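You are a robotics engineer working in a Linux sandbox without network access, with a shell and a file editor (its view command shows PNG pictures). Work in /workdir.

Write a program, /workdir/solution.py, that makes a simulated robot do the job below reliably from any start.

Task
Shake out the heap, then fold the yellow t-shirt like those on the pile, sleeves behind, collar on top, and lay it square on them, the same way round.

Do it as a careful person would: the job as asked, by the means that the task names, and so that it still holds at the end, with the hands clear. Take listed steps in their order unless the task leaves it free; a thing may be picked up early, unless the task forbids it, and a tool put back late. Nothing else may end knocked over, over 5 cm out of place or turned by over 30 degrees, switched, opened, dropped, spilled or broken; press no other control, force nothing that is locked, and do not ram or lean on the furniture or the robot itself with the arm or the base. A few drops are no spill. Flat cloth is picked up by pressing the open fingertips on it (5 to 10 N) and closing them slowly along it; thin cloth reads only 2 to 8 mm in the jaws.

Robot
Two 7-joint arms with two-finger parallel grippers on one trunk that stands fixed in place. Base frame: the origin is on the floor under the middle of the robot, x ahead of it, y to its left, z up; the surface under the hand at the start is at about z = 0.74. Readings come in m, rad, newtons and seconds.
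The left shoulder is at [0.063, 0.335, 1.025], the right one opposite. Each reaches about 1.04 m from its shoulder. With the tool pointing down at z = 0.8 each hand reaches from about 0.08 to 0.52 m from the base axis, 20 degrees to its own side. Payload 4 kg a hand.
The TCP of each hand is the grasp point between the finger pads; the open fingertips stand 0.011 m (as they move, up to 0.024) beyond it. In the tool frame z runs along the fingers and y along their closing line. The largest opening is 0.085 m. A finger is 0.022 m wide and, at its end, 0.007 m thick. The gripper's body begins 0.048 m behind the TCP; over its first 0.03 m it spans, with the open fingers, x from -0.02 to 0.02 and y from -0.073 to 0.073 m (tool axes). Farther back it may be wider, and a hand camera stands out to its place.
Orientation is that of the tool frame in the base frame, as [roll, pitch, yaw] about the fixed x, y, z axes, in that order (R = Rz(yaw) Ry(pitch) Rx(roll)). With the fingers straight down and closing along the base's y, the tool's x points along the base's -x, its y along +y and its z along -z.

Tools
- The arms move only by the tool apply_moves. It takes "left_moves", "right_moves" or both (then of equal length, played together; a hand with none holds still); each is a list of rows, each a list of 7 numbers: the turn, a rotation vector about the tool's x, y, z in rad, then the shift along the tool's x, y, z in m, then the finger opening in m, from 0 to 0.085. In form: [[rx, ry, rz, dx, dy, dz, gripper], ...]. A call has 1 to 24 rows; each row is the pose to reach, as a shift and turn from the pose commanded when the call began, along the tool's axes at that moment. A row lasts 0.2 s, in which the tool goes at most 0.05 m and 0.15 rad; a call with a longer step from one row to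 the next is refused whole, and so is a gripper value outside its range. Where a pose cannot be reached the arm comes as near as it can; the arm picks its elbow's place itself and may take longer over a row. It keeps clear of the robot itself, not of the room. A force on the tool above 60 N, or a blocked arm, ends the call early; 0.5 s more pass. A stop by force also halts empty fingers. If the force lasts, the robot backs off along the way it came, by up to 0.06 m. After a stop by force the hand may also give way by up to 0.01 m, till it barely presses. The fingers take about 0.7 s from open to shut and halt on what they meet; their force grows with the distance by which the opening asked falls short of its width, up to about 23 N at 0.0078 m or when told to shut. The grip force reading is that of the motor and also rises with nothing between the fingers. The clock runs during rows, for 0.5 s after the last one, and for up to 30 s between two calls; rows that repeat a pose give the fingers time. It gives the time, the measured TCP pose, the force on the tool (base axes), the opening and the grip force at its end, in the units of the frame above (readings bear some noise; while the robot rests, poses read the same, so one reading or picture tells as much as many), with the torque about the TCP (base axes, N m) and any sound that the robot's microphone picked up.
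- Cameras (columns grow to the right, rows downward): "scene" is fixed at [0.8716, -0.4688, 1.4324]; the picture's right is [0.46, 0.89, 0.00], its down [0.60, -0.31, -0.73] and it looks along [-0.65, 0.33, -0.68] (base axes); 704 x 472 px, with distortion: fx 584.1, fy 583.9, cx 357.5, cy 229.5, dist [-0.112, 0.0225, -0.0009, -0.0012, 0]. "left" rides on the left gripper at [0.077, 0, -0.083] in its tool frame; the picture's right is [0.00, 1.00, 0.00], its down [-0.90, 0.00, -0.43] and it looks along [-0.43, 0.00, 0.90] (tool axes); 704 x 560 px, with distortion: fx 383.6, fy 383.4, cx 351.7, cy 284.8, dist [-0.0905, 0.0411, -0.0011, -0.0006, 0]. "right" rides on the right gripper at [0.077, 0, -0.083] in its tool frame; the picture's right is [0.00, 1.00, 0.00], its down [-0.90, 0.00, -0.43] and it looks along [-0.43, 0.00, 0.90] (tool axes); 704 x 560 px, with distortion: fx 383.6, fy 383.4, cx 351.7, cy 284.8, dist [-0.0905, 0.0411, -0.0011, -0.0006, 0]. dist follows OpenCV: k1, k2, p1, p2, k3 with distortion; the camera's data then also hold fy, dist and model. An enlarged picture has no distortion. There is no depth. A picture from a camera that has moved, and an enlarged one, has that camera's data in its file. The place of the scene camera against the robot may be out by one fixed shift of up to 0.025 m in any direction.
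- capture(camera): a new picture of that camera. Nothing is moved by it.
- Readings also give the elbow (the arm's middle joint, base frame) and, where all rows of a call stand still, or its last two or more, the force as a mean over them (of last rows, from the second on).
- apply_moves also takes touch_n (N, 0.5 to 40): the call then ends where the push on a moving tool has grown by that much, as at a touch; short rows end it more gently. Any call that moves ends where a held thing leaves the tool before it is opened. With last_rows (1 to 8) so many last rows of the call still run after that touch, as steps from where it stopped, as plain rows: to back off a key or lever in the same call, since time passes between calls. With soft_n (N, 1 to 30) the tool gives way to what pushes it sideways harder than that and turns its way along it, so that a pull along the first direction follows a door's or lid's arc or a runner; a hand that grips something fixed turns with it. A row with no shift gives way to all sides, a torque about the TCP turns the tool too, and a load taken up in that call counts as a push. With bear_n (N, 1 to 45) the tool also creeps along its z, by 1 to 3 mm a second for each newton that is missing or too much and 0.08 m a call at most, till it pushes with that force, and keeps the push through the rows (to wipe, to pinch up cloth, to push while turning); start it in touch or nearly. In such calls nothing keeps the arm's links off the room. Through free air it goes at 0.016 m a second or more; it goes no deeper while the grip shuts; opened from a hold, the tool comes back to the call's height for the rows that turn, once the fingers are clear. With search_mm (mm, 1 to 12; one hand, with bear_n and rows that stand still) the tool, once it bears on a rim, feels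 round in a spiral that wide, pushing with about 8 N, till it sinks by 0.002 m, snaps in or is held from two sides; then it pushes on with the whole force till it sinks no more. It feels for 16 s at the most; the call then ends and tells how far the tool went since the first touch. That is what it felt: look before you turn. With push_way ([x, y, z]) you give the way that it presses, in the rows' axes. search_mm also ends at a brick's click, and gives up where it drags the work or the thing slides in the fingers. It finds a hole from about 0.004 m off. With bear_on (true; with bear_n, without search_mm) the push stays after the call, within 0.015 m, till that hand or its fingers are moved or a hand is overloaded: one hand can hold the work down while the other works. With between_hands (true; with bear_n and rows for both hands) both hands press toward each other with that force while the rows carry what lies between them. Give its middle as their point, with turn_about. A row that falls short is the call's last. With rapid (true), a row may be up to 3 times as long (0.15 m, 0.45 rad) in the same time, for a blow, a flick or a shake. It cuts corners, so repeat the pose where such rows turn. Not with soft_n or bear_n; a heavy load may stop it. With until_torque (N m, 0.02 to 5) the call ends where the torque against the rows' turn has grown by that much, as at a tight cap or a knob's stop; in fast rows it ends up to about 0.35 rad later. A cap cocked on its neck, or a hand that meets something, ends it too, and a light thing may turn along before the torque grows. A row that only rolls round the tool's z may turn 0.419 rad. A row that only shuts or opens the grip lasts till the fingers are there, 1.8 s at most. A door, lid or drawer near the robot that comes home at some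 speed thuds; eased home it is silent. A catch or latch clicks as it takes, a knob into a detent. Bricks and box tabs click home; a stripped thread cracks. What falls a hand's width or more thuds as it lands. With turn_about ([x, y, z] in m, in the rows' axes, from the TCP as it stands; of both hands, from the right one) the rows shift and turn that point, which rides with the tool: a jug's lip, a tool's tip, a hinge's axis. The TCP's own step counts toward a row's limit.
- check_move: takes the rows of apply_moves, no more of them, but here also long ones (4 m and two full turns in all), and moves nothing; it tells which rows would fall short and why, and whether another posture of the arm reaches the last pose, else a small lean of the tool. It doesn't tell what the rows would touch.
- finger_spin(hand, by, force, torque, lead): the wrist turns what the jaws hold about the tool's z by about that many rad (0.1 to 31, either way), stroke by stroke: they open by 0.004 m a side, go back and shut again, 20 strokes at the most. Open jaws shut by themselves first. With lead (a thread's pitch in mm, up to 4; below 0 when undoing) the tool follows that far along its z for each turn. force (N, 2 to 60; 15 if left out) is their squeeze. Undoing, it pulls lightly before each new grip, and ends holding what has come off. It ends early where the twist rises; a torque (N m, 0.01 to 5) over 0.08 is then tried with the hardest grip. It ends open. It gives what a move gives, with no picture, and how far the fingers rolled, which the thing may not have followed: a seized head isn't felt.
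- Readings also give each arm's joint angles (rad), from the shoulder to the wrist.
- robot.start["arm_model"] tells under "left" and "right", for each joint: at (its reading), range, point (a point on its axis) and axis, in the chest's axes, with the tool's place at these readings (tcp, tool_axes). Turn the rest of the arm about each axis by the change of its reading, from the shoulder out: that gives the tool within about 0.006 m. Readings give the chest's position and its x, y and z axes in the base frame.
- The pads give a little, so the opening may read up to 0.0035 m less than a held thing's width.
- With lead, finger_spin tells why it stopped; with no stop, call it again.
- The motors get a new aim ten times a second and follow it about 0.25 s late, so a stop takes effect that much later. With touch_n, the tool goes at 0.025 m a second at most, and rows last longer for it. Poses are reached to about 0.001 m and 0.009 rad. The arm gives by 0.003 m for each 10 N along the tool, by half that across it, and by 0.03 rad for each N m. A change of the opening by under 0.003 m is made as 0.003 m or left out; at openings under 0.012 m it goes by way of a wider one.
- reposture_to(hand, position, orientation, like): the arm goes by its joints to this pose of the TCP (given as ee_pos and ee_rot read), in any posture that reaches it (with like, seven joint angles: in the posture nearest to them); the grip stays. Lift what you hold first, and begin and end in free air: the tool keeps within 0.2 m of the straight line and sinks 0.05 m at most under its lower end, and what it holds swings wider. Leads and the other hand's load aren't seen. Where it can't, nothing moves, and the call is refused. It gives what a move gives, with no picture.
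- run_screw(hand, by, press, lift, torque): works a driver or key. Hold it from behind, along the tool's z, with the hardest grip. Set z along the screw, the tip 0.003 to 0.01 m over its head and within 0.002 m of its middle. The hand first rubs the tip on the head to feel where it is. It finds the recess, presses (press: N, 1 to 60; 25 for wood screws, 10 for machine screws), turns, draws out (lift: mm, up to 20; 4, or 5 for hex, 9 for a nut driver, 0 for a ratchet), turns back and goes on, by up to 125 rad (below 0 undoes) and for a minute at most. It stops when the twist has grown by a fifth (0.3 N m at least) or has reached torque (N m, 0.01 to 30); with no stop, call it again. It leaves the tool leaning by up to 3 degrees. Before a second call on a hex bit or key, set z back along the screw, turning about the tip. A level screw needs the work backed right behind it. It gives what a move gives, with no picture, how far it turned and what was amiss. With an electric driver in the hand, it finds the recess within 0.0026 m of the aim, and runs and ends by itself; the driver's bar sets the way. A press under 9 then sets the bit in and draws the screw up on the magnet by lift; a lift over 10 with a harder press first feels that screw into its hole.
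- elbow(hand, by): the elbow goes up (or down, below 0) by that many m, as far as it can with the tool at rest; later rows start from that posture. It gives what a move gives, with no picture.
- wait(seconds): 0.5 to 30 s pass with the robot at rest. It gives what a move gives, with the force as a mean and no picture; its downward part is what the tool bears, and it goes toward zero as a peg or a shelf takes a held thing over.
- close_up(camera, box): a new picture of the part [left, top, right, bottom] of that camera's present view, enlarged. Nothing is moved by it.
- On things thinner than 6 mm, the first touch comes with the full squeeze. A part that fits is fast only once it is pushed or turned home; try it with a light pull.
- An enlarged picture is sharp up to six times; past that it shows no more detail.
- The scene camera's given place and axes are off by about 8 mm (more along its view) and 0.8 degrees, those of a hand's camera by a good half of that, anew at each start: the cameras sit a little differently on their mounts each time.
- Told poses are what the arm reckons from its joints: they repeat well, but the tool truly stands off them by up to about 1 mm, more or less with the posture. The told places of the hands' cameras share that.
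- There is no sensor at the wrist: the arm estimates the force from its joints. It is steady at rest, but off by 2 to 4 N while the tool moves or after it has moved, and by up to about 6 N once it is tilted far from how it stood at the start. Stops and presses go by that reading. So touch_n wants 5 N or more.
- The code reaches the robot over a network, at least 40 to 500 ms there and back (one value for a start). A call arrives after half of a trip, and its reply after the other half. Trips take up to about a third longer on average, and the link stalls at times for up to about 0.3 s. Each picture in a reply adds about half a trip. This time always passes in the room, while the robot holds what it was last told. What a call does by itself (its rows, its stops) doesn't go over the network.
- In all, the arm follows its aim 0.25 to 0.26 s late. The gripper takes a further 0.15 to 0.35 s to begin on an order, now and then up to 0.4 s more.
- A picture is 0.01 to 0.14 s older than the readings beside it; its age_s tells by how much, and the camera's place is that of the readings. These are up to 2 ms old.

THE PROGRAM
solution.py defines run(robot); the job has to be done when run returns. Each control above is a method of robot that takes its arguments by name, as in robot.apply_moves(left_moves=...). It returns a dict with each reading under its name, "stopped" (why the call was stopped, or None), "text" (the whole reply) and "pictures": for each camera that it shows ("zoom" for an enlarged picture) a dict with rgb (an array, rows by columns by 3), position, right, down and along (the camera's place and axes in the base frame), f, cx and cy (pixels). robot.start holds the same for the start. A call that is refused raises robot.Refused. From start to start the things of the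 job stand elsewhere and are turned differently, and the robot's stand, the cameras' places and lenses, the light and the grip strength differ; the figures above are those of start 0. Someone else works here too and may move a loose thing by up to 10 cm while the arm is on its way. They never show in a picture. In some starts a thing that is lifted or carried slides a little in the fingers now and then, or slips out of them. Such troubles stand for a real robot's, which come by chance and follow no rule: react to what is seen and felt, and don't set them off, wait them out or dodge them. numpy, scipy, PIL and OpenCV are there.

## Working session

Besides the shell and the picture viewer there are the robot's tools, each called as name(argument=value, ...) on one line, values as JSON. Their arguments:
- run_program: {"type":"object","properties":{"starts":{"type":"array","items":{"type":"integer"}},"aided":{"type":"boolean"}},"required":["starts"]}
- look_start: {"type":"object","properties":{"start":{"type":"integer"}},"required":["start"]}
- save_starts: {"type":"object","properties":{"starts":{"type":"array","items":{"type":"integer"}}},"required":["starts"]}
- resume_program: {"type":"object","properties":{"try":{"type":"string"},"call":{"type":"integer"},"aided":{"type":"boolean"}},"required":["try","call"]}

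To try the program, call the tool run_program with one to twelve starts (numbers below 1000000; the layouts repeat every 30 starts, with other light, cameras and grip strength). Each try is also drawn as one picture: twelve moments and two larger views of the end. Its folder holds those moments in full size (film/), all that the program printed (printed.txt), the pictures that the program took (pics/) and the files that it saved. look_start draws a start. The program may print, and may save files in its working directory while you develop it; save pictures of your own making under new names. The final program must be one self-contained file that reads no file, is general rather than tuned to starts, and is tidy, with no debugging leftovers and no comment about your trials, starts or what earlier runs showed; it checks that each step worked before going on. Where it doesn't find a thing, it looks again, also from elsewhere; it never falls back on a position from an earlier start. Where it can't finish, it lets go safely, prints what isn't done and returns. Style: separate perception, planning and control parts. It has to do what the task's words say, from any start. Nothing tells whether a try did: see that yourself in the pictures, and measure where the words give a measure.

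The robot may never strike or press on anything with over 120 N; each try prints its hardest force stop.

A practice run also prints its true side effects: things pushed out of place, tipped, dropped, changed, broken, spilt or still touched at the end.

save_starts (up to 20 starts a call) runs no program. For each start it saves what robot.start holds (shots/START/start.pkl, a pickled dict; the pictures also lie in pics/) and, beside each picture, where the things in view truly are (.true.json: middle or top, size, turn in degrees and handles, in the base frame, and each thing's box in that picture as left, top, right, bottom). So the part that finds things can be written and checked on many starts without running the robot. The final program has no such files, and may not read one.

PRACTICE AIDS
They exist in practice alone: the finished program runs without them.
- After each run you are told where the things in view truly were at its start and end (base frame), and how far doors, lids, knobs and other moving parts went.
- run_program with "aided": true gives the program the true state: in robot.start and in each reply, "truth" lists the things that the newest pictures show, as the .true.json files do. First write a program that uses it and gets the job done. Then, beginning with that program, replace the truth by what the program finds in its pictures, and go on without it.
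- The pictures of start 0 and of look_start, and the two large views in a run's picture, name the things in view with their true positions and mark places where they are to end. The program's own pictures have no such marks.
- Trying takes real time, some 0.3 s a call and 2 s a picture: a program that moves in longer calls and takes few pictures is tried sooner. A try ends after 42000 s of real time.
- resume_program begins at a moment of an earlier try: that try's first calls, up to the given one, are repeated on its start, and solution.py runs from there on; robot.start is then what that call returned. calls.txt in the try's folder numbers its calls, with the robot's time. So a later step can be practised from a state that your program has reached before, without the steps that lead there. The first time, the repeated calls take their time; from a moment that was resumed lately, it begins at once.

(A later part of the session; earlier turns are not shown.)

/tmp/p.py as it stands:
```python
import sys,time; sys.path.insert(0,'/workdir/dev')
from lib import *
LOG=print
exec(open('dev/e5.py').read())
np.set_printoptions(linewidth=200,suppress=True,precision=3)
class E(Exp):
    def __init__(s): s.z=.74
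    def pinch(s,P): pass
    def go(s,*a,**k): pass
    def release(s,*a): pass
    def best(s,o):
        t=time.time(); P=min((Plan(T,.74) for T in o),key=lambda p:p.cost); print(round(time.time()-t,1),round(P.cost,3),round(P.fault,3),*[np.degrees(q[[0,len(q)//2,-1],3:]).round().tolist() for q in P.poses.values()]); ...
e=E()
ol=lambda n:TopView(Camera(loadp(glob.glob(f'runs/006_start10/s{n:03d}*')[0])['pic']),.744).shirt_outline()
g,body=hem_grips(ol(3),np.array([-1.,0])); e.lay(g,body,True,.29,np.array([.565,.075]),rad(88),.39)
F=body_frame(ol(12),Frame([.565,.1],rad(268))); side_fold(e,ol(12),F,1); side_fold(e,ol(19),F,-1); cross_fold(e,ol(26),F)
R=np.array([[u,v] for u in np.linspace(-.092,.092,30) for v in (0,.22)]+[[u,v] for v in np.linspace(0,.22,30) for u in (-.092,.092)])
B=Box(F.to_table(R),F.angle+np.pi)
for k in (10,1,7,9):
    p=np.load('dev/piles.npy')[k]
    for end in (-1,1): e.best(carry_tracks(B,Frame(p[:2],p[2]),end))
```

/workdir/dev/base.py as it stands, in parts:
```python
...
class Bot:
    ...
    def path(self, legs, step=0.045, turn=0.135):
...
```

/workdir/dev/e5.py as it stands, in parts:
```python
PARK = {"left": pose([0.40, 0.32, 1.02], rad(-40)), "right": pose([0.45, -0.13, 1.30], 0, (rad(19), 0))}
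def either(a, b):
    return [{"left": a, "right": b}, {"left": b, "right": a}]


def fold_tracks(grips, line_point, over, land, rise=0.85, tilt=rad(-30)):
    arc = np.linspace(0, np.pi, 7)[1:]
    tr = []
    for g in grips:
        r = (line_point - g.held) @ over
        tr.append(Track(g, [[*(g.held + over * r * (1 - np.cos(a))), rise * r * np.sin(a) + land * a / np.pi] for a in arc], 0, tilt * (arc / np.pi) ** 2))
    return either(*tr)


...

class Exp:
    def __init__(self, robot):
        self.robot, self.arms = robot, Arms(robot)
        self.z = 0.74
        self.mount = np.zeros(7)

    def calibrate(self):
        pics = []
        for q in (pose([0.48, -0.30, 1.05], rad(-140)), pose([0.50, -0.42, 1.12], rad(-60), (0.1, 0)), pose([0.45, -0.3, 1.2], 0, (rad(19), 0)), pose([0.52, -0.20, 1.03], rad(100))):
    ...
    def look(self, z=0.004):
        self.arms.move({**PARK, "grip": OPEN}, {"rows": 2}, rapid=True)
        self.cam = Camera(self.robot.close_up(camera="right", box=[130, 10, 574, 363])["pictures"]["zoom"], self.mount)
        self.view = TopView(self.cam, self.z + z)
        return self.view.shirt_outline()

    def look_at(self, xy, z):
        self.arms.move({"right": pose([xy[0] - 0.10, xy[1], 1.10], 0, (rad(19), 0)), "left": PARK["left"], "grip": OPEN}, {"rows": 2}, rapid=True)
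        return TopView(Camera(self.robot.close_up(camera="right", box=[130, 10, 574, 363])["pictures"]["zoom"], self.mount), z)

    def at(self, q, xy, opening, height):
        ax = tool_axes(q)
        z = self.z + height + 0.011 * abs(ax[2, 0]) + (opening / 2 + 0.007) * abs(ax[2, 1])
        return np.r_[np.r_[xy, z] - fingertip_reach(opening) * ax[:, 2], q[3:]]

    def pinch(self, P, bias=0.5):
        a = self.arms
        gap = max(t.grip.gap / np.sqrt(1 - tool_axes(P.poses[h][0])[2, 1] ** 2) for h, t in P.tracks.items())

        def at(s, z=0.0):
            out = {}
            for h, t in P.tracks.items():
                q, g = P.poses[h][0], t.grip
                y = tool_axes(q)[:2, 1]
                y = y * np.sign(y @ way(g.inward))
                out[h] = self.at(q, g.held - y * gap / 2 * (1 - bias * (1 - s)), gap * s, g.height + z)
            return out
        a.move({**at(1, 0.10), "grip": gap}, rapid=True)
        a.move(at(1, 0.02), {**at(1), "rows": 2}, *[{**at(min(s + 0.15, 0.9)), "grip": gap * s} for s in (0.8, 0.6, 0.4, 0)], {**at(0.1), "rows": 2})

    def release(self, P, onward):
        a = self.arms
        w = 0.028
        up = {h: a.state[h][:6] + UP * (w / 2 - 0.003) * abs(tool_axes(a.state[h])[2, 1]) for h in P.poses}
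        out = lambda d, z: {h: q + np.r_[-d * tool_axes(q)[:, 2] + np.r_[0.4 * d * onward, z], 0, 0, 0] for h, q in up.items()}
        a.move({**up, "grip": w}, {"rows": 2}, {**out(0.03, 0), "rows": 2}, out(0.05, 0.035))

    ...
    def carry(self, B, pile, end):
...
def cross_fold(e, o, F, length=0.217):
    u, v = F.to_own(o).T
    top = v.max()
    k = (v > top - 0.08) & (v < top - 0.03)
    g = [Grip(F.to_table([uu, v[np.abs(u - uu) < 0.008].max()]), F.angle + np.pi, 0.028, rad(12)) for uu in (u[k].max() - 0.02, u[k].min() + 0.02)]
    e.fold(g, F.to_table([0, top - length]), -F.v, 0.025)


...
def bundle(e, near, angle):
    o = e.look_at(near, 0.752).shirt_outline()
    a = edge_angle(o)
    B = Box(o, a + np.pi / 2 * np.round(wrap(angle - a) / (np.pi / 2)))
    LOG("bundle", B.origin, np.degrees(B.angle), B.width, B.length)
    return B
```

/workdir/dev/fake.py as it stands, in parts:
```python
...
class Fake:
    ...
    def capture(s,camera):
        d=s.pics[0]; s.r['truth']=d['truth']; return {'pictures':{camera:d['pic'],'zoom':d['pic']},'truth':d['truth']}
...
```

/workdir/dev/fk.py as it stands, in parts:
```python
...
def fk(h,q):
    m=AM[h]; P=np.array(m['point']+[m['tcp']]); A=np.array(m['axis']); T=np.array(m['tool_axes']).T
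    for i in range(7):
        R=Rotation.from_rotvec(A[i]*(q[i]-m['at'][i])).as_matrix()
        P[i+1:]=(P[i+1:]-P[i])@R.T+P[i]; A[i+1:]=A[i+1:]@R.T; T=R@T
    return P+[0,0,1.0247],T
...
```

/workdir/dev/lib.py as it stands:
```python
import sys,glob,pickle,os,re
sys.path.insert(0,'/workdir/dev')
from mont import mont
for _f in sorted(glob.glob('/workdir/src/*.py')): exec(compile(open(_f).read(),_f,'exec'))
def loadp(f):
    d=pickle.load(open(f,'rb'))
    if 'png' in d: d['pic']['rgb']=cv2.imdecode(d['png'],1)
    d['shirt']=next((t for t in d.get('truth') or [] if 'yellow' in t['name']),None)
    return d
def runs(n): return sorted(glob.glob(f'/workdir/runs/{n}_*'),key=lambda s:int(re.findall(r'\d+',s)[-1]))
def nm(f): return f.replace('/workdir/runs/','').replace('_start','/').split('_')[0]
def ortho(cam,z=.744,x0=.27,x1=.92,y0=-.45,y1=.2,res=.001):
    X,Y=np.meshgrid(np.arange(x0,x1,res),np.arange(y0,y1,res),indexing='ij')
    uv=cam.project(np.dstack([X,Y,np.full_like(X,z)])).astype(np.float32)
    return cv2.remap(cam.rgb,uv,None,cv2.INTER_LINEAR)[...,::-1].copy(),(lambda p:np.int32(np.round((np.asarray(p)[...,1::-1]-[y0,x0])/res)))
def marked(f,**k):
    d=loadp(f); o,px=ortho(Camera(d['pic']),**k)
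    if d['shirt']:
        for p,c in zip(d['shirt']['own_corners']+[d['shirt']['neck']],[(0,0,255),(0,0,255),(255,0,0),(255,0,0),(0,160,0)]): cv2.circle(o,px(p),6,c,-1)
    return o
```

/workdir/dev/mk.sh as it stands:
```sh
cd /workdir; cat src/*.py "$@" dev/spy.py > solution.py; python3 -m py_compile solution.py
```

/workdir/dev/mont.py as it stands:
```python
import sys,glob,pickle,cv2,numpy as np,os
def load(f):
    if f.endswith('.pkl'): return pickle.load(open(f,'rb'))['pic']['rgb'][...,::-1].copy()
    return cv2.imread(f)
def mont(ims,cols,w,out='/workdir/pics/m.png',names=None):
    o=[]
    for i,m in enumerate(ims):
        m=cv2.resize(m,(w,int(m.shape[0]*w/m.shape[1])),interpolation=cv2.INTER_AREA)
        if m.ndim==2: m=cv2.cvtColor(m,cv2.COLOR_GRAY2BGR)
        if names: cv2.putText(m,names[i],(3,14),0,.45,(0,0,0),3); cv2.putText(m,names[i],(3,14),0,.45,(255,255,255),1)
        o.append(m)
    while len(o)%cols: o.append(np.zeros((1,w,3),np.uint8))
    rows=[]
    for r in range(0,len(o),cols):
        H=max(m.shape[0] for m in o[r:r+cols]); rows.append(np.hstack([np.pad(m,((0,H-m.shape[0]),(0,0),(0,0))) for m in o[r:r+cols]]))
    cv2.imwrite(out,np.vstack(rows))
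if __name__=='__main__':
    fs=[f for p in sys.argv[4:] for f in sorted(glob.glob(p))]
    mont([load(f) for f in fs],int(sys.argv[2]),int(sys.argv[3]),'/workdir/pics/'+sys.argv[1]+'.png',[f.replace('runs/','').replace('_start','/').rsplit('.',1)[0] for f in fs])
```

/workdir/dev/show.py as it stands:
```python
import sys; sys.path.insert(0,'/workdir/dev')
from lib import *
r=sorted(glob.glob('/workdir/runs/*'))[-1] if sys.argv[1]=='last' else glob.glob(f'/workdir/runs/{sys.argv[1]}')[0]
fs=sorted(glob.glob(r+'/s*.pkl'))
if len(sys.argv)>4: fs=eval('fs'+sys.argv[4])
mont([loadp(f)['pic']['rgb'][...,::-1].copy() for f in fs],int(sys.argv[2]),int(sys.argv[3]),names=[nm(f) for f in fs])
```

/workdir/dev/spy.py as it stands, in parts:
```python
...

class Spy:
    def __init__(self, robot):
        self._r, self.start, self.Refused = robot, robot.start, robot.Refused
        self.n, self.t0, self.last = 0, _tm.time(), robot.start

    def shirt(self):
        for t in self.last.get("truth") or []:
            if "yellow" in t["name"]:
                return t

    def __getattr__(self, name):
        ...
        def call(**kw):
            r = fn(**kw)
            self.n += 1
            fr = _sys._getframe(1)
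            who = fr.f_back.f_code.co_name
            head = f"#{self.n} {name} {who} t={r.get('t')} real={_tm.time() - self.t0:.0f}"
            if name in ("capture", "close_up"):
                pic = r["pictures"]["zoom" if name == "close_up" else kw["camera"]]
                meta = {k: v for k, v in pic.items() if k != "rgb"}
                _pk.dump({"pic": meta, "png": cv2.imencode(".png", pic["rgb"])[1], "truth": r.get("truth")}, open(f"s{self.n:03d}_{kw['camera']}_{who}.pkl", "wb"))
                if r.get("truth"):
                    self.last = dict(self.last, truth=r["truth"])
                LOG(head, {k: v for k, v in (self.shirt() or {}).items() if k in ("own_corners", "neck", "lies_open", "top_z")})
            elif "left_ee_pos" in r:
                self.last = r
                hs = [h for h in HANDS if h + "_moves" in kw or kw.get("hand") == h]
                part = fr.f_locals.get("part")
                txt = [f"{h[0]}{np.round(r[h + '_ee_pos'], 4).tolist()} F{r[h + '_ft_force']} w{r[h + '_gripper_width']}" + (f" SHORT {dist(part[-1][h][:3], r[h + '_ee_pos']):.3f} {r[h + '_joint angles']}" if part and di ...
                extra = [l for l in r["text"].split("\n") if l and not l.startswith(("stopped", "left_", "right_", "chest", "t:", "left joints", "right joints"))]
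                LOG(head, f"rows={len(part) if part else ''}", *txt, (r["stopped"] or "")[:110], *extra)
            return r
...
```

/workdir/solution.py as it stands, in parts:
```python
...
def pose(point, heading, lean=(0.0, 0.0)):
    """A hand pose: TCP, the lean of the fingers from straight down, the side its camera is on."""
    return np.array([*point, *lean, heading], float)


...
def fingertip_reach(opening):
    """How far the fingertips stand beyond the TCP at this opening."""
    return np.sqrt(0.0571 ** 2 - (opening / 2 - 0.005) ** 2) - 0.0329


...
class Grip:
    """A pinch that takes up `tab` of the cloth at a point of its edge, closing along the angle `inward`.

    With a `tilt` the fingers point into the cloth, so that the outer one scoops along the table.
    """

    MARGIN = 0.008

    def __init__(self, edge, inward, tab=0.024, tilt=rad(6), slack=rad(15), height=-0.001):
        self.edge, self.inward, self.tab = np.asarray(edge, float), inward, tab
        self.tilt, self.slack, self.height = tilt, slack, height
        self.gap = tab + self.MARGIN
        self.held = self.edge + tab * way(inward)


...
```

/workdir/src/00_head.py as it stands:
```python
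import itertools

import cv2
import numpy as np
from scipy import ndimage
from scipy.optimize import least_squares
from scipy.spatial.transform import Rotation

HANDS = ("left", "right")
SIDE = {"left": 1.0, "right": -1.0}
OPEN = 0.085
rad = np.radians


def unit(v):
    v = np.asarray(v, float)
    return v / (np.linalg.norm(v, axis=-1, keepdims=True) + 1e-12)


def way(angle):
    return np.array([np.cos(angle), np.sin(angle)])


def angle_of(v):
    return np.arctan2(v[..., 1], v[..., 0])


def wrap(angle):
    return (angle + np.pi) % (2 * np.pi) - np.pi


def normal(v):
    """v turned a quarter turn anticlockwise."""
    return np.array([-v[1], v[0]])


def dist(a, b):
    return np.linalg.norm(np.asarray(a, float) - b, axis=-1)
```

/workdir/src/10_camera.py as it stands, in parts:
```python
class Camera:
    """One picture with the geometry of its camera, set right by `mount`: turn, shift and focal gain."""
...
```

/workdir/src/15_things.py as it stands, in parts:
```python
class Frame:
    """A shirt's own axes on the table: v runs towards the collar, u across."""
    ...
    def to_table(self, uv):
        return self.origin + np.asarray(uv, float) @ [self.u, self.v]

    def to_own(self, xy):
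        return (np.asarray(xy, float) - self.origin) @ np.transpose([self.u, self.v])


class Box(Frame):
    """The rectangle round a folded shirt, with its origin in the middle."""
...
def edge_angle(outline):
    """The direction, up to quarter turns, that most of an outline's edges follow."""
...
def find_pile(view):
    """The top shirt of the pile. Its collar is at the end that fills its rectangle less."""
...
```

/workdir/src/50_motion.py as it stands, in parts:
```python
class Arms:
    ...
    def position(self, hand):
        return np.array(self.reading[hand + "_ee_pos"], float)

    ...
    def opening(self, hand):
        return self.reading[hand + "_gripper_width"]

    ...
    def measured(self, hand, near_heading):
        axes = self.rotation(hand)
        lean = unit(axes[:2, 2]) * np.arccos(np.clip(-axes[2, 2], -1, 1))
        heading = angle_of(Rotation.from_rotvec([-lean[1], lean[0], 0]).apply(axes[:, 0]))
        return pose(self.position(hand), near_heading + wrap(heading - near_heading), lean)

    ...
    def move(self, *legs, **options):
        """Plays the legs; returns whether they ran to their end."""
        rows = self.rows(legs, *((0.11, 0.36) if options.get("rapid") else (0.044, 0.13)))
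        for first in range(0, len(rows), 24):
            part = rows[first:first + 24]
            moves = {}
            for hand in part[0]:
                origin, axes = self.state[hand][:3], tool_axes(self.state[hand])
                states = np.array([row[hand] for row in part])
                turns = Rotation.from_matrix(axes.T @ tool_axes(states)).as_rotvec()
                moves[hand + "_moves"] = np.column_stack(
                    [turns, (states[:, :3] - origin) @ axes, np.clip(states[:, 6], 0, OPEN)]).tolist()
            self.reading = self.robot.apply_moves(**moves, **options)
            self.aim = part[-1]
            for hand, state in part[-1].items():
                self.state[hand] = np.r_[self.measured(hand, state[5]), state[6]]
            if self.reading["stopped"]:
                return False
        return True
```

```bash
cd /workdir && cat > src/30_arms.py <<'E'


SHOULDER = {hand: np.array([0.063, 0.335 * SIDE[hand], 1.025]) for hand in HANDS}
UPPER_ARM, FOREARM, HAND_LENGTH = 0.421, 0.314, 0.309
UP = np.array([0, 0, 1.0, 0, 0, 0])


def pose(point, heading, lean=(0.0, 0.0)):
    """A hand pose: TCP, the lean of the fingers from straight down, the side its camera is on."""
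    return np.array([*point, *lean, heading], float)


def tool_axes(q):
    q = np.asarray(q, float)
    lean = dist(q[..., 3:5], 0)[..., None]
    z = np.concatenate([q[..., 3:5] * np.sinc(lean / np.pi), -np.cos(lean)], -1)
    level = np.stack([np.cos(q[..., 5]), np.sin(q[..., 5]), 0 * q[..., 5]], -1)
    x = level - (z - [0, 0, 1]) * (level * z).sum(-1, keepdims=True) / (1 + np.cos(lean))
    return np.stack([x, np.cross(z, x), z], -1)


def fingertip_reach(opening):
    """How far the fingertips stand beyond the TCP at this opening."""
    return np.sqrt(0.0571 ** 2 - (opening / 2 - 0.005) ** 2) - 0.0329


class ArmShape:
    """The arm, elbow up, at an array of poses: balls that cover it and the strain on its joints."""

    HAND_BALLS = np.array([[0, 0, 0, 0.025], [0, 0.045, -0.06, 0.028], [0, -0.045, -0.06, 0.028],
                           [0.077, 0, -0.095, 0.032], [0.055, 0, -0.17, 0.04], [0, 0, -0.11, 0.05],
                           [0, 0, -0.16, 0.05], [0, 0, -0.21, 0.05], [0, 0, -0.26, 0.055],
                           [0, 0, -HAND_LENGTH, 0.06]])
    LINK = np.linspace(0.2, 1, 5)[:, None]
    RADII = np.r_[HAND_BALLS[:, 3], 0.055 + 0.03 * LINK[:, 0], 0.06 + 0.025 * LINK[:, 0]]

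    def __init__(self, hand, poses):
        axes, shoulder = tool_axes(poses), SHOULDER[hand]
        wrist = poses[..., :3] - HAND_LENGTH * axes[..., 2]
        span = dist(wrist, shoulder)
        out = unit(wrist - shoulder)
        up = unit([0, 0, 1] - out * out[..., 2:])
        held = np.clip(span, 0.15, UPPER_ARM + FOREARM - 0.002)[..., None]
        along = (held ** 2 + UPPER_ARM ** 2 - FOREARM ** 2) / (2 * held)
        elbow = shoulder + along * out + np.sqrt(UPPER_ARM ** 2 - along ** 2) * up
        bend = np.arccos(np.clip((unit(wrist - elbow) * axes[..., 2]).sum(-1), -1, 1))
        twist = np.abs(poses[..., 5] - angle_of(out))
        self.strain = np.maximum(0, np.concatenate(
            [10 * (span - 0.715), 10 * (0.29 - span), bend - rad(108), rad(15) - bend, twist - rad(150)], -1))
        links = [end[..., None, :] + self.LINK * (elbow - end)[..., None, :] for end in (wrist, shoulder)]
        on_hand = poses[..., None, :3] + self.HAND_BALLS[:, :3] @ axes.swapaxes(-1, -2)
        self.balls = np.concatenate([on_hand, *links], -2)

    def gap_to(self, other):
        a, b = self.balls, other.balls.swapaxes(-1, -2)
        squares = (a * a).sum(-1, keepdims=True) + (b * b).sum(-2, keepdims=True) - 2 * a @ b
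        return (np.sqrt(np.abs(squares)) - self.RADII[:, None] - self.RADII).min((-1, -2))


class Grip:
    """A pinch that takes up `tab` of the cloth at a point of its edge, closing along the angle `inward`.

    With a `tilt` the fingers point into the cloth, so that the outer one scoops along the table.
    """

    MARGIN = 0.008

    def __init__(self, edge, inward, tab=0.024, tilt=rad(6), slack=rad(15), height=-0.001):
        self.edge, self.inward, self.tab = np.asarray(edge, float), inward, tab
        self.tilt, self.slack, self.height = tilt, slack, height
        self.gap = tab + self.MARGIN
        self.held = self.edge + tab * way(inward)


class Track:
    """A grip and the way it then takes the cloth, which at first lies from it towards the angle `body`.

    A stop is x, y, height, the cloth's turn about the vertical and its pitch: 0 lying, pi / 2 hanging,
    pi turned over. The hand spins and leans along with the cloth, and ends with the given `tilt`.
    """

    def __init__(self, grip, body, stops, tilt=rad(30)):
        self.grip = grip
        stops = np.vstack([[*grip.held, grip.height, 0, 0], stops])
        self.points, turn, pitch = stops[:, :3], stops[:, 3], stops[:, 4]
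        skew = wrap(grip.inward - body)
        self.spins = turn - 2 * skew * pitch / np.pi
        pointing = np.cos(skew) * np.cos(pitch) * way(body + turn) + np.sin(skew) * normal(way(body + turn))
        self.leans = (np.linspace(grip.tilt, tilt, len(stops)) * pointing).T


class Plan:
    """Poses that follow the hands' tracks with as little extra lean and spin as reach and clearance allow."""

    def __init__(self, tracks, table_z):
        self.tracks, self.table_z = tracks, table_z
        self.shape = (len(tracks), len(next(iter(tracks.values())).points), 3)
        fits = [(least_squares(lambda x: self.residuals(x[None], headings)[0], np.zeros(np.prod(self.shape)),
                               lambda x: self.slopes(x, headings), max_nfev=25, ftol=1e-3), headings)
                for headings in itertools.product(*map(self.headings, tracks))]
        fit, headings = min(fits, key=lambda item: item[0].cost)
        poses = self.build(fit.x[None], headings)
        self.poses = {hand: q[0] for hand, q in poses.items()}
        self.cost, self.fault = fit.cost, self.faults(poses).max()

    def headings(self, hand):
        """The headings, half a turn apart, with which a hand can make its pinch."""
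        track = self.tracks[hand]
        outward = angle_of(track.points[:, :2] - SHOULDER[hand][:2]) - track.spins
        middle = (outward.min() + outward.max()) / 2
        offs = sorted((wrap(track.grip.inward + s * np.pi / 2 - middle) for s in (1, -1)), key=abs)
        return middle + np.array(offs if abs(offs[1]) + np.ptp(outward) / 2 < rad(165) else offs[:1])

    def build(self, extras, headings):
        """Poses for a batch of extras: per hand and stop, lean along and across the closing line, and spin."""
        poses = {}
        for k, (hand, track) in enumerate(self.tracks.items()):
            along, across, spin = np.moveaxis(extras.reshape(-1, *self.shape)[:, k], -1, 0)
            closing = way(track.grip.inward + track.spins + spin)
            q = np.zeros(spin.shape + (6,))
            q[..., 3:5] = track.leans + np.moveaxis(along * closing + across * normal(closing), 0, -1)
            q[..., 5] = headings[k] + track.spins + spin
            q[..., :3] = track.points + [0, 0, self.table_z] - fingertip_reach(0) * tool_axes(q)[..., 2]
            poses[hand] = q
        return poses

    @staticmethod
    def faults(poses):
        shapes = [ArmShape(hand, np.hstack([q, (q[:, 1:] + q[:, :-1]) / 2, q[:, [0, -1]] + 0.07 * UP]))
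                  for hand, q in poses.items()]
        found = [shape.strain for shape in shapes]
        if len(shapes) == 2:
            found.append(10 * np.maximum(0, 0.04 - shapes[0].gap_to(shapes[1])))
        return np.hstack(found)

    def residuals(self, extras, headings):
        terms = [12 * self.faults(self.build(extras, headings)), 0.25 * extras]
        for k, track in enumerate(self.tracks.values()):
            extra = extras.reshape(-1, *self.shape)[:, k]
            terms += [extra[:, 0] * [1.2, 2.5, 0.3 / track.grip.slack], 4 * np.minimum(extra[:, 0, :1], 0),
                      extra[:, -1] * [0.5, 0.6, 0.8], 0.6 * np.diff(extra, axis=1).reshape(len(extra), -1)]
        return np.hstack(terms)

    def slopes(self, extras, headings):
        values = self.residuals(extras + 1e-4 * np.eye(len(extras) + 1, len(extras)), headings)
        return (values[:-1] - values[-1]).T / 1e-4
E
python3 - <<'E'
s=open('dev/e5.py').read()
a=s.index('def fold_tracks'); b=s.index('class Exp:')
s=s[:a]+'''def fold_tracks(grips, line_point, over, land, rise=0.85):
    arc = np.linspace(0, np.pi, 7)[1:]
    tr = []
    for g in grips:
        r = (line_point - g.held) @ over
        tr.append(Track(g, angle_of(over), [[*(g.held + over * r * (1 - np.cos(a))), rise * r * np.sin(a) + land * a / np.pi, 0, a] for a in arc]))
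    return either(*tr)


def lay_tracks(grips, body, flip, width, end, toward, hang, land=0.008, lead=0.03):
    m = (grips[0].held + grips[1].held) / 2
    turn = wrap(toward - angle_of(body) - (0 if flip else np.pi))
    start = end - (hang + lead) * way(toward)
    tr = []
    pitch = lambda f: np.pi / 2 * (1 + (f if flip else -f))
    for g in grips:
        p = g.held
        o = way(angle_of(p - m) + turn) * width / 2
        half = way(angle_of(p - m) + turn / 2) * width / 2
        tr.append(Track(g, angle_of(body), [[*(p + 0.03 * body), 0.1, 0, 1.0], [*((m + start) / 2 + half), hang * 0.95, turn / 2, pitch(0)], [*(start + o), hang + 0.05, turn, pitch(0)],
                        [*(start + 0.2 * (end - start) + o), hang * 0.65, turn, pitch(.2)], [*(start + 0.6 * (end - start) + o), hang * 0.22, turn, pitch(.5)], [*(end + o), land, turn, pitch(1)]]))
    return either(*tr)


def corner_grip(o, out, tab, tilt):
    k = o @ out
    c = o[k > k.max() - 0.004].mean(0)
    return Grip(c + out * (k.max() - c @ out), angle_of(-out), tab, tilt)


def carry_tracks(B, pile, end, top=0.042, tab=0.035, skew=rad(45), tilt=rad(20)):
    """end=-1: by the fold end, +1: by the collar end."""
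    turn = wrap(pile.angle - B.angle)
    tr = []
    for s in (1, -1):
        g = corner_grip(B.outline, s * np.sin(skew) * B.u + end * np.cos(skew) * B.v, tab, tilt)
        h = B.to_own(g.held)
        L = B.length / 2 + abs(h[1])
        back = np.array([0, -end])
        H = np.pi / 2
        tr.append(Track(g, angle_of(-end * B.v), [[*B.to_table(h + 0.15 * L * back), 0.5 * L, 0, 0.7], [*B.to_table(h + 0.6 * L * back), L + 0.02, 0, H],
                            [*Frame((B.origin + pile.origin) / 2, B.angle + turn / 2).to_table(h + 0.6 * L * back), L + top + 0.04, turn / 2, H],
                            [*pile.to_table(h + L * back), L + top + 0.03, turn, H], [*pile.to_table(h + 0.9 * L * back), L + top - 0.01, turn, H],
                            [*pile.to_table(h + 0.45 * L * back), 0.6 * L + top, turn, 1.0], [*pile.to_table(h + 0.12 * L * back), 0.28 * L + top, turn, 0.5], [*pile.to_table(h), top + 0.015, turn, 0]]))
    return either(*tr)


'''+s[b:]
s=s.replace('''    k = (v > top - 0.08) & (v < top - 0.03)
    g = [Grip(F.to_table([uu, v[np.abs(u - uu) < 0.008].max()]), F.angle + np.pi, 0.028, rad(12)) for uu in (u[k].max() - 0.02, u[k].min() + 0.02)]
''','''    g = [corner_grip(o, unit(s * F.u + F.v), 0.03, rad(15)) for s in (1, -1)]
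''')
s=s.replace("a.move({**at(1, 0.10)","a.move({**at(1, 0.07)")
s=s.replace('''        a.move(at(1, 0.02), {**at(1), "rows": 2}''','''        self.check(P)
        a.move(at(1, 0.02), {**at(1), "rows": 2}''')
s=s.replace('''    def release(self''','''    def check(self, P):
        mv = {}
        for h, q in P.poses.items():
            o, ax = self.arms.state[h][:3], tool_axes(self.arms.state[h])
            mv[h + "_moves"] = np.column_stack([Rotation.from_matrix(ax.T @ tool_axes(q)).as_rotvec(), (q[:, :3] - o) @ ax, 0 * q[:, 0]]).tolist()
        r = self.robot.check_move(**mv)
        LOG("CHECK", {k: v for k, v in r.items() if k not in ("pictures", "truth")})

    def release(self''')
open('dev/e5.py','w').write(s)
s=open('dev/spy.py').read()
s=s.replace('''w{r[h + '_gripper_width']}"''','''w{r[h + '_gripper_width']} sw{_swivel(h, r):.0f}"''').replace(" F{r[h + '_ft_force']}"," F{r[h + '_ft_force'][2]}").replace("'_ee_pos'], 4)","'_ee_pos'], 3)")
s=s.replace('''class Spy:''','''def _swivel(h, r):
    out = unit(r[h + "_ee_pos"] - HAND_LENGTH * Rotation.from_euler("xyz", r[h + "_ee_rot"]).as_matrix()[:, 2] - SHOULDER[h])
    up = unit([0, 0, 1] - out * out[2])
    e = r[h + "_elbow"] - SHOULDER[h]
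    return np.degrees(np.arctan2(e @ np.cross(up, out), e @ up)) * SIDE[h]


class Spy:''')
s=s.replace('''                LOG(head, {k: v for k, v in (self.shirt() or {}).items() if k in ("own_corners", "neck", "lies_open", "top_z")})''','''                tr = [v for k, v in (self.shirt() or {}).items() if k in ("own_corners", "neck", "lies_open", "top_z")]
                LOG(head, tr if tr != self.tr else "")
                self.tr = tr''').replace("self.n, self.t0, self.last = 0,","self.tr, self.n, self.t0, self.last = None, 0,")
open('dev/spy.py','w').write(s)
E
sed -i 's/006_start10/008_start10/; s/ol(3)/ol(11)/; s/ol(12)/ol(18)/g; s/ol(19)/ol(24)/; s/ol(26)/ol(30)/' /tmp/p.py; python3 /tmp/p.py; python3 dev/fk.py
```

```text
0.6 0.292 0.002 [[-6.0, 1.0, 88.0], [32.0, -54.0, -8.0], [-9.0, -42.0, -5.0]] [[-6.0, -0.0, 90.0], [-0.0, 5.0, -2.0], [4.0, -10.0, -2.0]]
1.0 0.041 0.003 [[6.0, -0.0, -93.0], [0.0, -0.0, -93.0], [-30.0, 2.0, -93.0]] [[4.0, -6.0, 86.0], [-1.0, -2.0, 86.0], [-30.0, 1.0, 87.0]]
0.9 0.264 0.005 [[-2.0, -3.0, -93.0], [1.0, -0.0, -93.0], [30.0, -2.0, -93.0]] [[3.0, 3.0, 86.0], [1.0, -2.0, 87.0], [31.0, -4.0, 87.0]]
0.3 0.561 0.007 [[18.0, -1.0, -50.0], [18.0, -11.0, -3.0], [17.0, -25.0, 42.0]] [[2.0, 15.0, 43.0], [-15.0, 5.0, -3.0], [6.0, -9.0, -48.0]]
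0.6 0.269 0.003 [[18.0, 6.0, -49.0], [22.0, -45.0, -76.0], [17.0, -33.0, -120.0]] [[-11.0, 21.0, 41.0], [-4.0, 13.0, -76.0], [18.0, 25.0, -31.0]]
0.6 1.119 0.011 [[11.0, -18.0, 41.0], [6.0, -43.0, -77.0], [3.0, -51.0, -31.0]] [[5.0, -6.0, -33.0], [-8.0, 9.0, -75.0], [-19.0, 14.0, -121.0]]
0.6 0.526 0.005 [[17.0, 7.0, -50.0], [52.0, -57.0, -85.0], [32.0, -38.0, -132.0]] [[-12.0, 23.0, 39.0], [28.0, 43.0, -87.0], [19.0, 34.0, -42.0]]
0.7 1.626 0.014 [[11.0, -17.0, 42.0], [14.0, -48.0, -89.0], [47.0, -58.0, -43.0]] [[4.0, -6.0, -29.0], [9.0, 12.0, -83.0], [0.0, 22.0, -133.0]]
0.6 0.325 0.004 [[18.0, 6.0, -49.0], [35.0, -45.0, -59.0], [27.0, -48.0, -107.0]] [[-11.0, 22.0, 41.0], [3.0, 10.0, -61.0], [11.0, 29.0, -17.0]]
0.6 1.259 0.012 [[11.0, -18.0, 40.0], [14.0, -58.0, -63.0], [14.0, -52.0, -16.0]] [[4.0, -6.0, -34.0], [-9.0, 11.0, -61.0], [-16.0, -2.0, -106.0]]
0.7 21.769 0.37 [[18.0, 6.0, -51.0], [51.0, -78.0, -121.0], [5.0, -44.0, -158.0]] [[-15.0, 26.0, 41.0], [13.0, 16.0, -113.0], [28.0, 12.0, -68.0]]
0.6 28.317 0.417 [[11.0, -19.0, 41.0], [3.0, -48.0, -113.0], [45.0, -71.0, -66.0]] [[1.0, -2.0, -44.0], [7.0, 25.0, -113.0], [23.0, 48.0, -158.0]]
[(0.105, 'fore', 'fore'), (0.105, 'wrist', 'fore'), (0.113, 'cam', 'grip'), (0.113, 'fore', 'upper'), (0.116, 'cam', 'fing')]
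  model gap [0.01466199] elbow true/model [[[0.18, 0.02, 1.29], [0.24, 0.07, 1.3]], [[0.36, -0.21, 1.29], [0.37, -0.29, 1.31]]]
[(0.107, 'fore', 'fore'), (0.107, 'wrist', 'fore'), (0.113, 'fore', 'upper'), (0.114, 'cam', 'grip'), (0.115, 'cam', 'fing')]
  model gap [0.01327665] elbow true/model [[[0.18, 0.02, 1.29], [0.24, 0.07, 1.3]], [[0.36, -0.21, 1.3], [0.37, -0.28, 1.31]]]
[(0.123, 'fore', 'upper'), (0.125, 'wrist', 'upper'), (0.157, 'vis', 'upper'), (0.161, 'fing', 'fing'), (0.178, 'fing', 'grip')]
  model gap [-0.03968455] elbow true/model [[[0.1, -0.06, 1.17], [0.12, -0.06, 1.16]], [[-0.03, -0.71, 1.18], [0.17, -0.59, 1.34]]]
```

```bash
cd /workdir && cat > dev/t.py <<'E'


def side_view(e):
    e.arms.move({"left": pose([0.5, -0.25, 0.88], rad(-80), rad(70) * way(rad(-90)))}, rapid=True)
    e.robot.capture(camera="left")


def run(robot):
    robot.start = robot.wait(seconds=0.5)
    e = Exp(robot)
    e.mount = np.array([0.0012, 0.0, -0.0134, 0.0016, 0.0013, 0.0098, -0.0017])
    o = e.look()
    a = edge_angle(o)
    F = Box(o, a + np.pi / 2 * np.round(wrap(rad(268) - a) / (np.pi / 2)))
    LOG("strip", F.width, F.length)
    for h in HANDS:
        robot.elbow(hand=h, by=0.2)
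    cross_fold(e, o, F)
    B = bundle(e, F.to_table([0, -0.11]), F.angle + np.pi)
    pile = find_pile(e.look_at([0.48, -0.56], 0.778))
    e.carry(B, pile, -1)
    e.look_at(pile.origin, 0.79)
    side_view(e)
E
sh dev/mk.sh dev/e5.py dev/t.py
```

```text
(no output)
```

resume_program(try="008_start10", call=76, aided=true)

```text
start 10: the program crashed; ended at 308 s after 20 calls; force stops 0; side effects: child tee is still touched; picture: runs/009_start10/film.png
truly, at the start (base frame, m): yellow t-shirt middle [0.477, -0.287, 0.767], its own corners (two of the hem, then the upper outer ends) [[0.48, -0.297, 0.741], [0.493, -0.24, 0.741], [0.503, -0.201, 0.742], [0.455, -0.376, 0.741]], the middle of its top edge [0.558, -0.216, 0.743], 24% lying open; folded blue t-shirt middle [0.453, -0.568, 0.771], turned -76.0 degrees; folded red t-shirt middle [0.464, -0.565, 0.75], turned -78.0 degrees
truly, at the end (base frame, m): yellow t-shirt middle [0.567, 0.007, 0.804], its own corners (two of the hem, then the upper outer ends) [[0.54, 0.088, 0.755], [0.608, 0.076, 0.754], [0.57, 0.002, 0.762], [0.548, 0.004, 0.767]], the middle of its top edge [0.576, 0.069, 0.746], 18% lying open
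Traceback (most recent call last):
  File "solution.py", line 683, in run
    _run(Spy(robot))
    ~~~~^^^^^^^^^^^^
  File "solution.py", line 620, in run
    e.carry(B, pile, -1)
    ~~~~~~~^^^^^^^^^^^^^
  File "solution.py", line 551, in carry
    self.go(P, [1, 2, 3, 4, 4, 4])
    ~~~~~~~^^^^^^^^^^^^^^^^^^^^^^^
  File "solution.py", line 532, in go
    self.arms.move(*[{**{h: q[i] for h, q in P.poses.items()}, "step": step} for i in idx], **k)
    ~~~~~~~~~~~~~~^^^^^^^^^^^^^^^^^^^^^^^^^^^^^^^^^^^^^^^^^^^^^^^^^^^^^^^^^^^^^^^^^^^^^^^^^^^^^^
  File "solution.py", line 404, in move
    self.reading = self.robot.apply_moves(**moves, **options)
                   ~~~~~~~~~~~~~~~~~~~~~~^^^^^^^^^^^^^^^^^^^^
  File "solution.py", line 654, in call
    r = fn(**kw)
Refused: row 1 steps farther than a row can; nothing moved
```

```bash
cd /workdir && python3 dev/show.py last 4 480 '[1:]' && cat $(ls -d runs/* | tail -1)/log.txt | cut -c1-420
```

```text
#1 wait run t=262.5 real=1 rows= 
#2 apply_moves look t=264.1 real=3 rows=3 l[0.4, 0.32, 1.02] F3.0 w0.0852 sw7 r[0.45, -0.13, 1.3] F-0.4 w0.0852 sw-11 
#3 close_up run t=None real=4 [0.766, [[0.543, 0.098, 0.756], [0.614, 0.088, 0.755], [0.519, -0.24, 0.761], [0.593, -0.24, 0.756]], 0.53, [0.556, -0.323, 0.743]]
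strip 0.1956 0.4429
#4 elbow run t=266.6 real=5 rows= l[0.4, 0.32, 1.02] F3.0 w0.0852 sw7  left hand out of reach, approached as far as the arm can: row 1
#5 elbow run t=268.0 real=6 rows= r[0.45, -0.13, 1.3] F-0.4 w0.0852 sw-11  right hand out of reach, approached as far as the arm can: row 1
plan 0.4354 0.0069 [[16.0, -1.0, -51.0], [13.0, -22.0, 43.0]] [[1.0, 17.0, 42.0], [3.0, -4.0, -46.0]]
#6 apply_moves pinch t=272.5 real=11 rows=6 l[0.47, -0.288, 0.837] F2.6 w0.0391 sw25 r[0.639, -0.322, 0.84] F0.1 w0.0391 sw-14 
CHECK {'stopped': None, 'text': 'every row is in reach', 'every row is in reach': ''}
#8 apply_moves pinch t=277.1 real=50 rows=10 l[0.474, -0.286, 0.769] F5.5 w0.0048 sw25 r[0.633, -0.315, 0.768] F1.9 w0.0041 sw-13 
#9 apply_moves go t=282.7 real=130 rows=18 l[0.503, 0.055, 0.785] F2.6 w0.0029 sw16 r[0.646, 0.054, 0.788] F0.0 w0.0036 sw-39 
#10 apply_moves release t=285.1 real=158 rows=7 l[0.494, 0.095, 0.87] F2.9 w0.0281 sw19 r[0.645, 0.077, 0.874] F-1.4 w0.0276 sw-38 
#11 apply_moves look_at t=288.4 real=161 rows=7 l[0.399, 0.32, 1.02] F1.7 w0.0852 sw49 r[0.472, -0.003, 1.1] F-0.8 w0.0852 sw-24 
#12 close_up bundle t=None real=162 [0.782, [[0.542, 0.096, 0.756], [0.612, 0.086, 0.754], [0.575, 0.007, 0.744], [0.555, 0.005, 0.744]], 0.29, [0.576, 0.079, 0.746]]
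bundle [0.5698, -0.0098] 85.7849 0.2095 0.2183
#13 apply_moves look_at t=292.2 real=164 rows=8 l[0.4, 0.32, 1.02] F1.9 w0.0852 sw49 r[0.379, -0.56, 1.1] F0.0 w0.0852 sw64 
#14 close_up run t=None real=166 
plan 0.1794 0.0024 [[19.0, 7.0, -51.0], [21.0, -33.0, -121.0]] [[-9.0, 19.0, 40.0], [22.0, 31.0, -31.0]]
#15 apply_moves pinch t=297.5 real=170 rows=6 l[0.475, -0.098, 0.841] F1.4 w0.0463 sw44 r[0.659, -0.117, 0.841] F-0.4 w0.0461 sw66 
CHECK {'stopped': None, 'text': 'right hand would fall short: row 3, 4 (row 3: joint 1 at its end (1 is at the shoulder); short by 0.091 m and 0.332 rad; another posture of the arm reaches the last pose)', 'right hand would fall short': 'row 3, 4 (row 3: joint 1 at its end (1 is at the shoulder); short by 0.091 m and 0.332 rad; another posture of the arm reaches the last pose)'}
#17 apply_moves pinch t=302.5 real=247 rows=10 l[0.481, -0.093, 0.77] F9.1 w0.006 sw44 r[0.652, -0.108, 0.77] F6.2 w0.0048 sw67 
#18 capture run t=None real=262 [0.788, [[0.542, 0.095, 0.756], [0.613, 0.085, 0.754], [0.576, 0.006, 0.744], [0.555, 0.004, 0.744]], 0.29, [0.579, 0.075, 0.746]]
#19 apply_moves go t=307.2 real=351 rows=24 l[0.493, -0.012, 0.906] F1.0 w0.0055 sw35 SHORT 0.462 [0.295, 0.754, -0.925, 1.651, 1.126, 1.096, -1.307] r[0.644, -0.042, 0.889] F-0.4 w0.0048 sw81 SHORT 0.597 [3.058, -1.295, 1.618, 0.946, 1.129, 1.553, -0.684]  right hand out of reach, approached as far as the arm can: row 5 (row 5: joint 1 at its end (1 is at the shoulder); short by 0.024 m and 0.087 rad)
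```

View /workdir/pics/m.png

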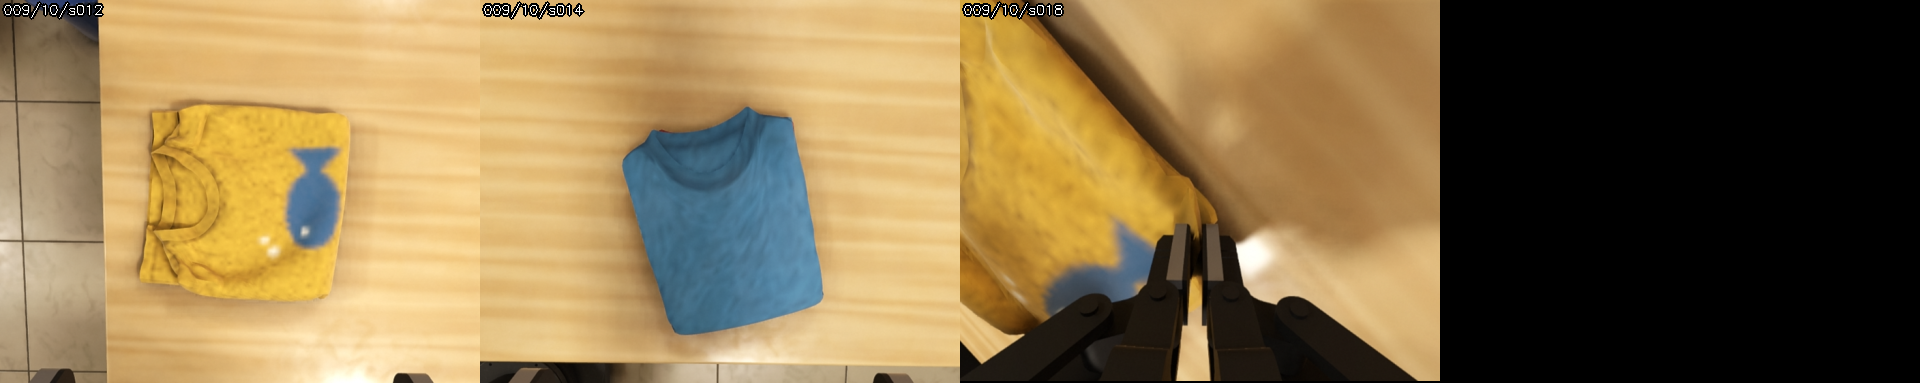

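```bash
cd /workdir && cat > /tmp/v.py <<'E'
import sys; sys.path.insert(0,'/workdir/dev')
from lib import *
M=np.array([0.0012, 0.0, -0.0134, 0.0016, 0.0013, 0.0098, -0.0017])
def o(f,c,z):
    im,px=ortho(Camera(loadp(glob.glob(f)[0])['pic'],M),z,c[0]-.16,c[0]+.16,c[1]-.16,c[1]+.16,.0005)
    return im
mont([o('runs/009_start10/s012*',(.57,-.01),.752),o('runs/009_start10/s014*',(.453,-.568),.776)],2,640)
E
python3 /tmp/v.py
```

```text
(no output)
```

View /workdir/pics/m.png

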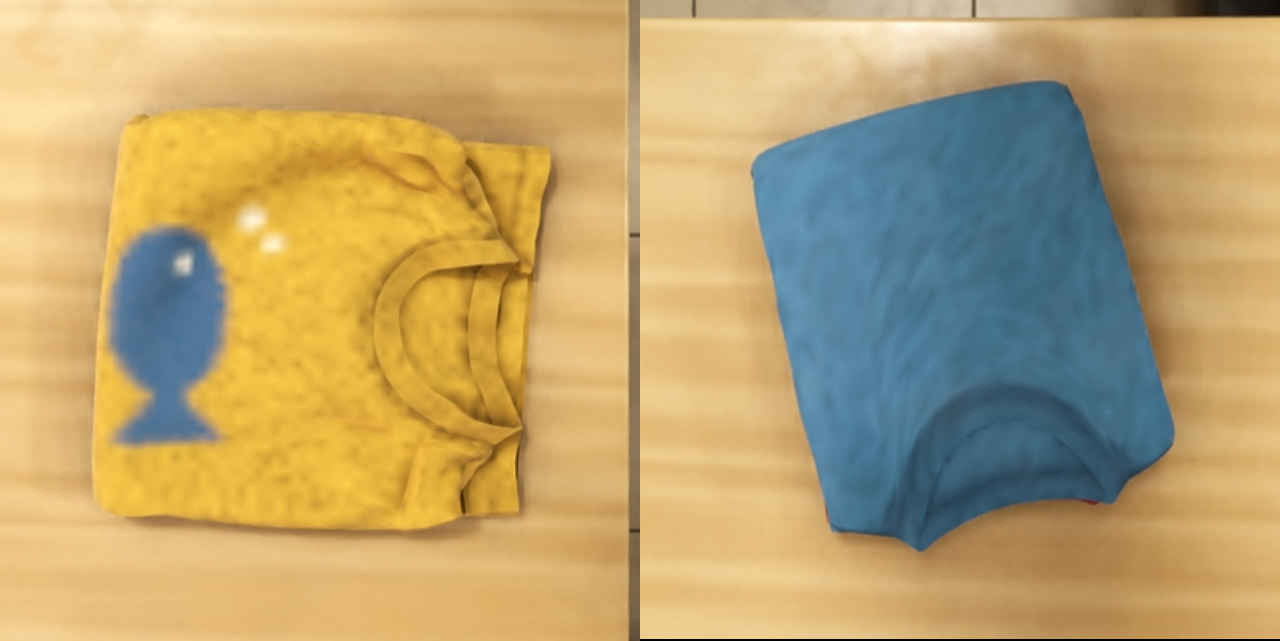

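```bash
cd /workdir && python3 - <<'E'
s=open('src/30_arms.py').read()
a=s.index('        bend = np.arccos'); b=s.index('        links = ')
s=s[:a]+'''        upper, fore, level = unit(elbow - shoulder), unit(wrist - elbow), np.cross(up, out)
        hinge = unit(np.cross(fore, axes[..., 2]))
        twist = angle_of(out) - poses[..., 5]
        twist += wrap(turn_between(-hinge, axes[..., 1], axes[..., 2]) - twist)
        joints = [-SIDE[hand] * angle_of(out), turn_between(UP[:3], upper, level), 0 * span,
                  turn_between(upper, fore, level), SIDE[hand] * turn_between(level, hinge, fore),
                  turn_between(fore, axes[..., 2], hinge), SIDE[hand] * twist]
        self.joints = np.stack(joints, -1)
        self.strain = np.maximum(0, np.concatenate(
            [10 * (span - 0.715), rad(10) - joints[1], joints[3] - rad(135), np.abs(joints[4]) - rad(130),
             joints[5] - rad(108), rad(15) - joints[5], np.abs(twist) - rad(150)], -1))
'''+s[b:]
open('src/30_arms.py','w').write(s)
s=open('src/00_head.py').read()
s+='''

def turn_between(a, b, axis):
    return np.arctan2((np.cross(a, b) * axis).sum(-1), (a * b).sum(-1))
'''
open('src/00_head.py','w').write(s)
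s=open('src/50_motion.py').read()
s=s.replace('''            self.aim = part[-1]
''','').replace('''            if self.reading["stopped"]:
                return False
        return True
''','''            if self.reading["stopped"] or any(dist(self.position(h), aim[:3]) > 0.015 for h, aim in part[-1].items()):
                return False
        return True

    def travel(self, hand, q):
        """Takes an empty hand through free air to a pose and leaves its elbow up."""
        self.reading = self.robot.reposture_to(
            hand=hand, position=q[:3].tolist(), like=ArmShape(hand, q[None]).joints[0].tolist(),
            orientation=Rotation.from_matrix(tool_axes(q)).as_euler("xyz").tolist())
        self.state[hand][:6] = self.measured(hand, q[5])
''')
open('src/50_motion.py','w').write(s)
s=open('dev/e5.py').read()
s=s.replace('''        self.arms.move({**PARK, "grip": OPEN}, {"rows": 2}, rapid=True)
''','''        for h in HANDS:
            self.arms.travel(h, PARK[h])
        self.arms.move({**PARK, "grip": OPEN})
''')
s=s.replace('''        self.arms.move({"right": pose([xy[0] - 0.10, xy[1], 1.10], 0, (rad(19), 0)), "left": PARK["left"], "grip": OPEN}, {"rows": 2}, rapid=True)
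''','''        q = pose([xy[0] - 0.02, xy[1], 1.08], 0, (rad(8), 0))
        self.arms.travel("left", PARK["left"])
        self.arms.travel("right", q)
        self.arms.move({"right": q, "grip": OPEN})
''')
s=s.replace('''        a.move({**at(1, 0.07), "grip": gap}, rapid=True)
''','''        for h in sorted(P.poses)[::-1]:
            a.travel(h, at(1, 0.07)[h])
''').replace('a.move(at(1, 0.02), {**at(1), "rows": 2}','a.move({**at(1, 0.02), "grip": gap, "rows": 3}, {**at(1), "rows": 3}')
open('dev/e5.py','w').write(s)
E
cat > /tmp/j.py <<'E'
import sys; sys.path.insert(0,'/workdir/dev')
from fk import *
exec(open('dev/e5.py').read())
for h,q in [('left',PARK['left']),('right',PARK['right']),('right',pose([.43,-.56,1.08],0,(rad(8),0))),('left',pose([.5,-.3,.8],-2.5,(.5,.3))),('right',pose([.5,-.3,.8],2.2,(-.2,.5)))]:
    S=ArmShape(h,q[None]); P,T=fk(h,S.joints[0]); print(np.degrees(S.joints[0]).round(),(P[7]-q[:3]).round(3),np.abs(T-tool_axes(q)).max().round(3),S.strain.max())
E
python3 /tmp/j.py; python3 /tmp/p.py
python3 - <<'E'
s=open('/workdir/dev/t.py').read()
s=s[:s.index('    o = e.look()')]+'''    B = bundle(e, [0.57, -0.01], rad(88))
    pile = find_pile(e.look_at([0.48, -0.56], 0.778))
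    e.carry(B, pile, -1)
    e.look_at(pile.origin, 0.79)
    side_view(e)
'''
open('/workdir/dev/t.py','w').write(s)
E
sh dev/mk.sh dev/e5.py dev/t.py
```

```text
[  3.   6.   0. 105.   0.  69.  37.] [-0.003 -0.006 -0.001] 0.0 0.06746583770284045
[ 36.  11.   0.  50.  11. 103. -31.] [-0.003  0.006 -0.001] 0.0 0.0
[-35.  12.   0.  88.  -5.  74.  36.] [-0.002  0.006 -0.001] 0.0 0.0
[68. 84.  0.  8. 33. 93. 76.] [-0.021  0.038  0.001] 0.0 0.6467064325997529
[-13.  48.   0.  93. -29.  61. 158.] [-0.003  0.007 -0.001] 0.0 0.13790514038319923
0.8 0.35 0.012 [[-6.0, 1.0, 88.0], [29.0, -57.0, -10.0], [-10.0, -43.0, -6.0]] [[-6.0, -0.0, 90.0], [-5.0, 3.0, -2.0], [6.0, -10.0, -2.0]]
1.1 0.041 0.003 [[6.0, -0.0, -93.0], [0.0, -0.0, -93.0], [-30.0, 2.0, -93.0]] [[4.0, -6.0, 86.0], [-1.0, -2.0, 86.0], [-30.0, 1.0, 87.0]]
1.5 0.264 0.005 [[-2.0, -4.0, -92.0], [1.0, -0.0, -93.0], [30.0, -2.0, -93.0]] [[2.0, 3.0, 85.0], [1.0, -2.0, 87.0], [29.0, -6.0, 87.0]]
0.4 0.561 0.007 [[18.0, -1.0, -50.0], [18.0, -11.0, -3.0], [17.0, -25.0, 42.0]] [[2.0, 15.0, 43.0], [-15.0, 5.0, -3.0], [6.0, -9.0, -48.0]]
0.7 0.269 0.003 [[18.0, 6.0, -49.0], [22.0, -45.0, -76.0], [17.0, -33.0, -120.0]] [[-11.0, 21.0, 41.0], [-4.0, 13.0, -76.0], [18.0, 25.0, -31.0]]
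0.9 1.119 0.011 [[11.0, -18.0, 41.0], [6.0, -43.0, -77.0], [3.0, -51.0, -31.0]] [[5.0, -6.0, -33.0], [-8.0, 9.0, -75.0], [-19.0, 14.0, -121.0]]
0.9 0.526 0.005 [[17.0, 7.0, -50.0], [52.0, -57.0, -85.0], [32.0, -38.0, -132.0]] [[-12.0, 23.0, 39.0], [28.0, 43.0, -87.0], [19.0, 34.0, -42.0]]
0.7 1.667 0.013 [[10.0, -17.0, 42.0], [13.0, -48.0, -89.0], [47.0, -57.0, -42.0]] [[4.0, -6.0, -30.0], [9.0, 12.0, -83.0], [1.0, 23.0, -133.0]]
0.8 0.325 0.004 [[18.0, 6.0, -49.0], [35.0, -45.0, -59.0], [27.0, -48.0, -107.0]] [[-11.0, 22.0, 41.0], [3.0, 10.0, -61.0], [11.0, 29.0, -17.0]]
0.8 1.259 0.012 [[11.0, -18.0, 40.0], [14.0, -58.0, -63.0], [14.0, -52.0, -16.0]] [[4.0, -6.0, -34.0], [-9.0, 11.0, -61.0], [-16.0, -2.0, -106.0]]
0.9 23.219 0.377 [[17.0, 6.0, -51.0], [56.0, -71.0, -117.0], [7.0, -43.0, -158.0]] [[-13.0, 23.0, 40.0], [13.0, 16.0, -113.0], [28.0, 12.0, -68.0]]
0.7 30.568 0.418 [[11.0, -18.0, 41.0], [3.0, -48.0, -113.0], [36.0, -71.0, -68.0]] [[1.0, -1.0, -44.0], [7.0, 25.0, -113.0], [24.0, 49.0, -158.0]]
```

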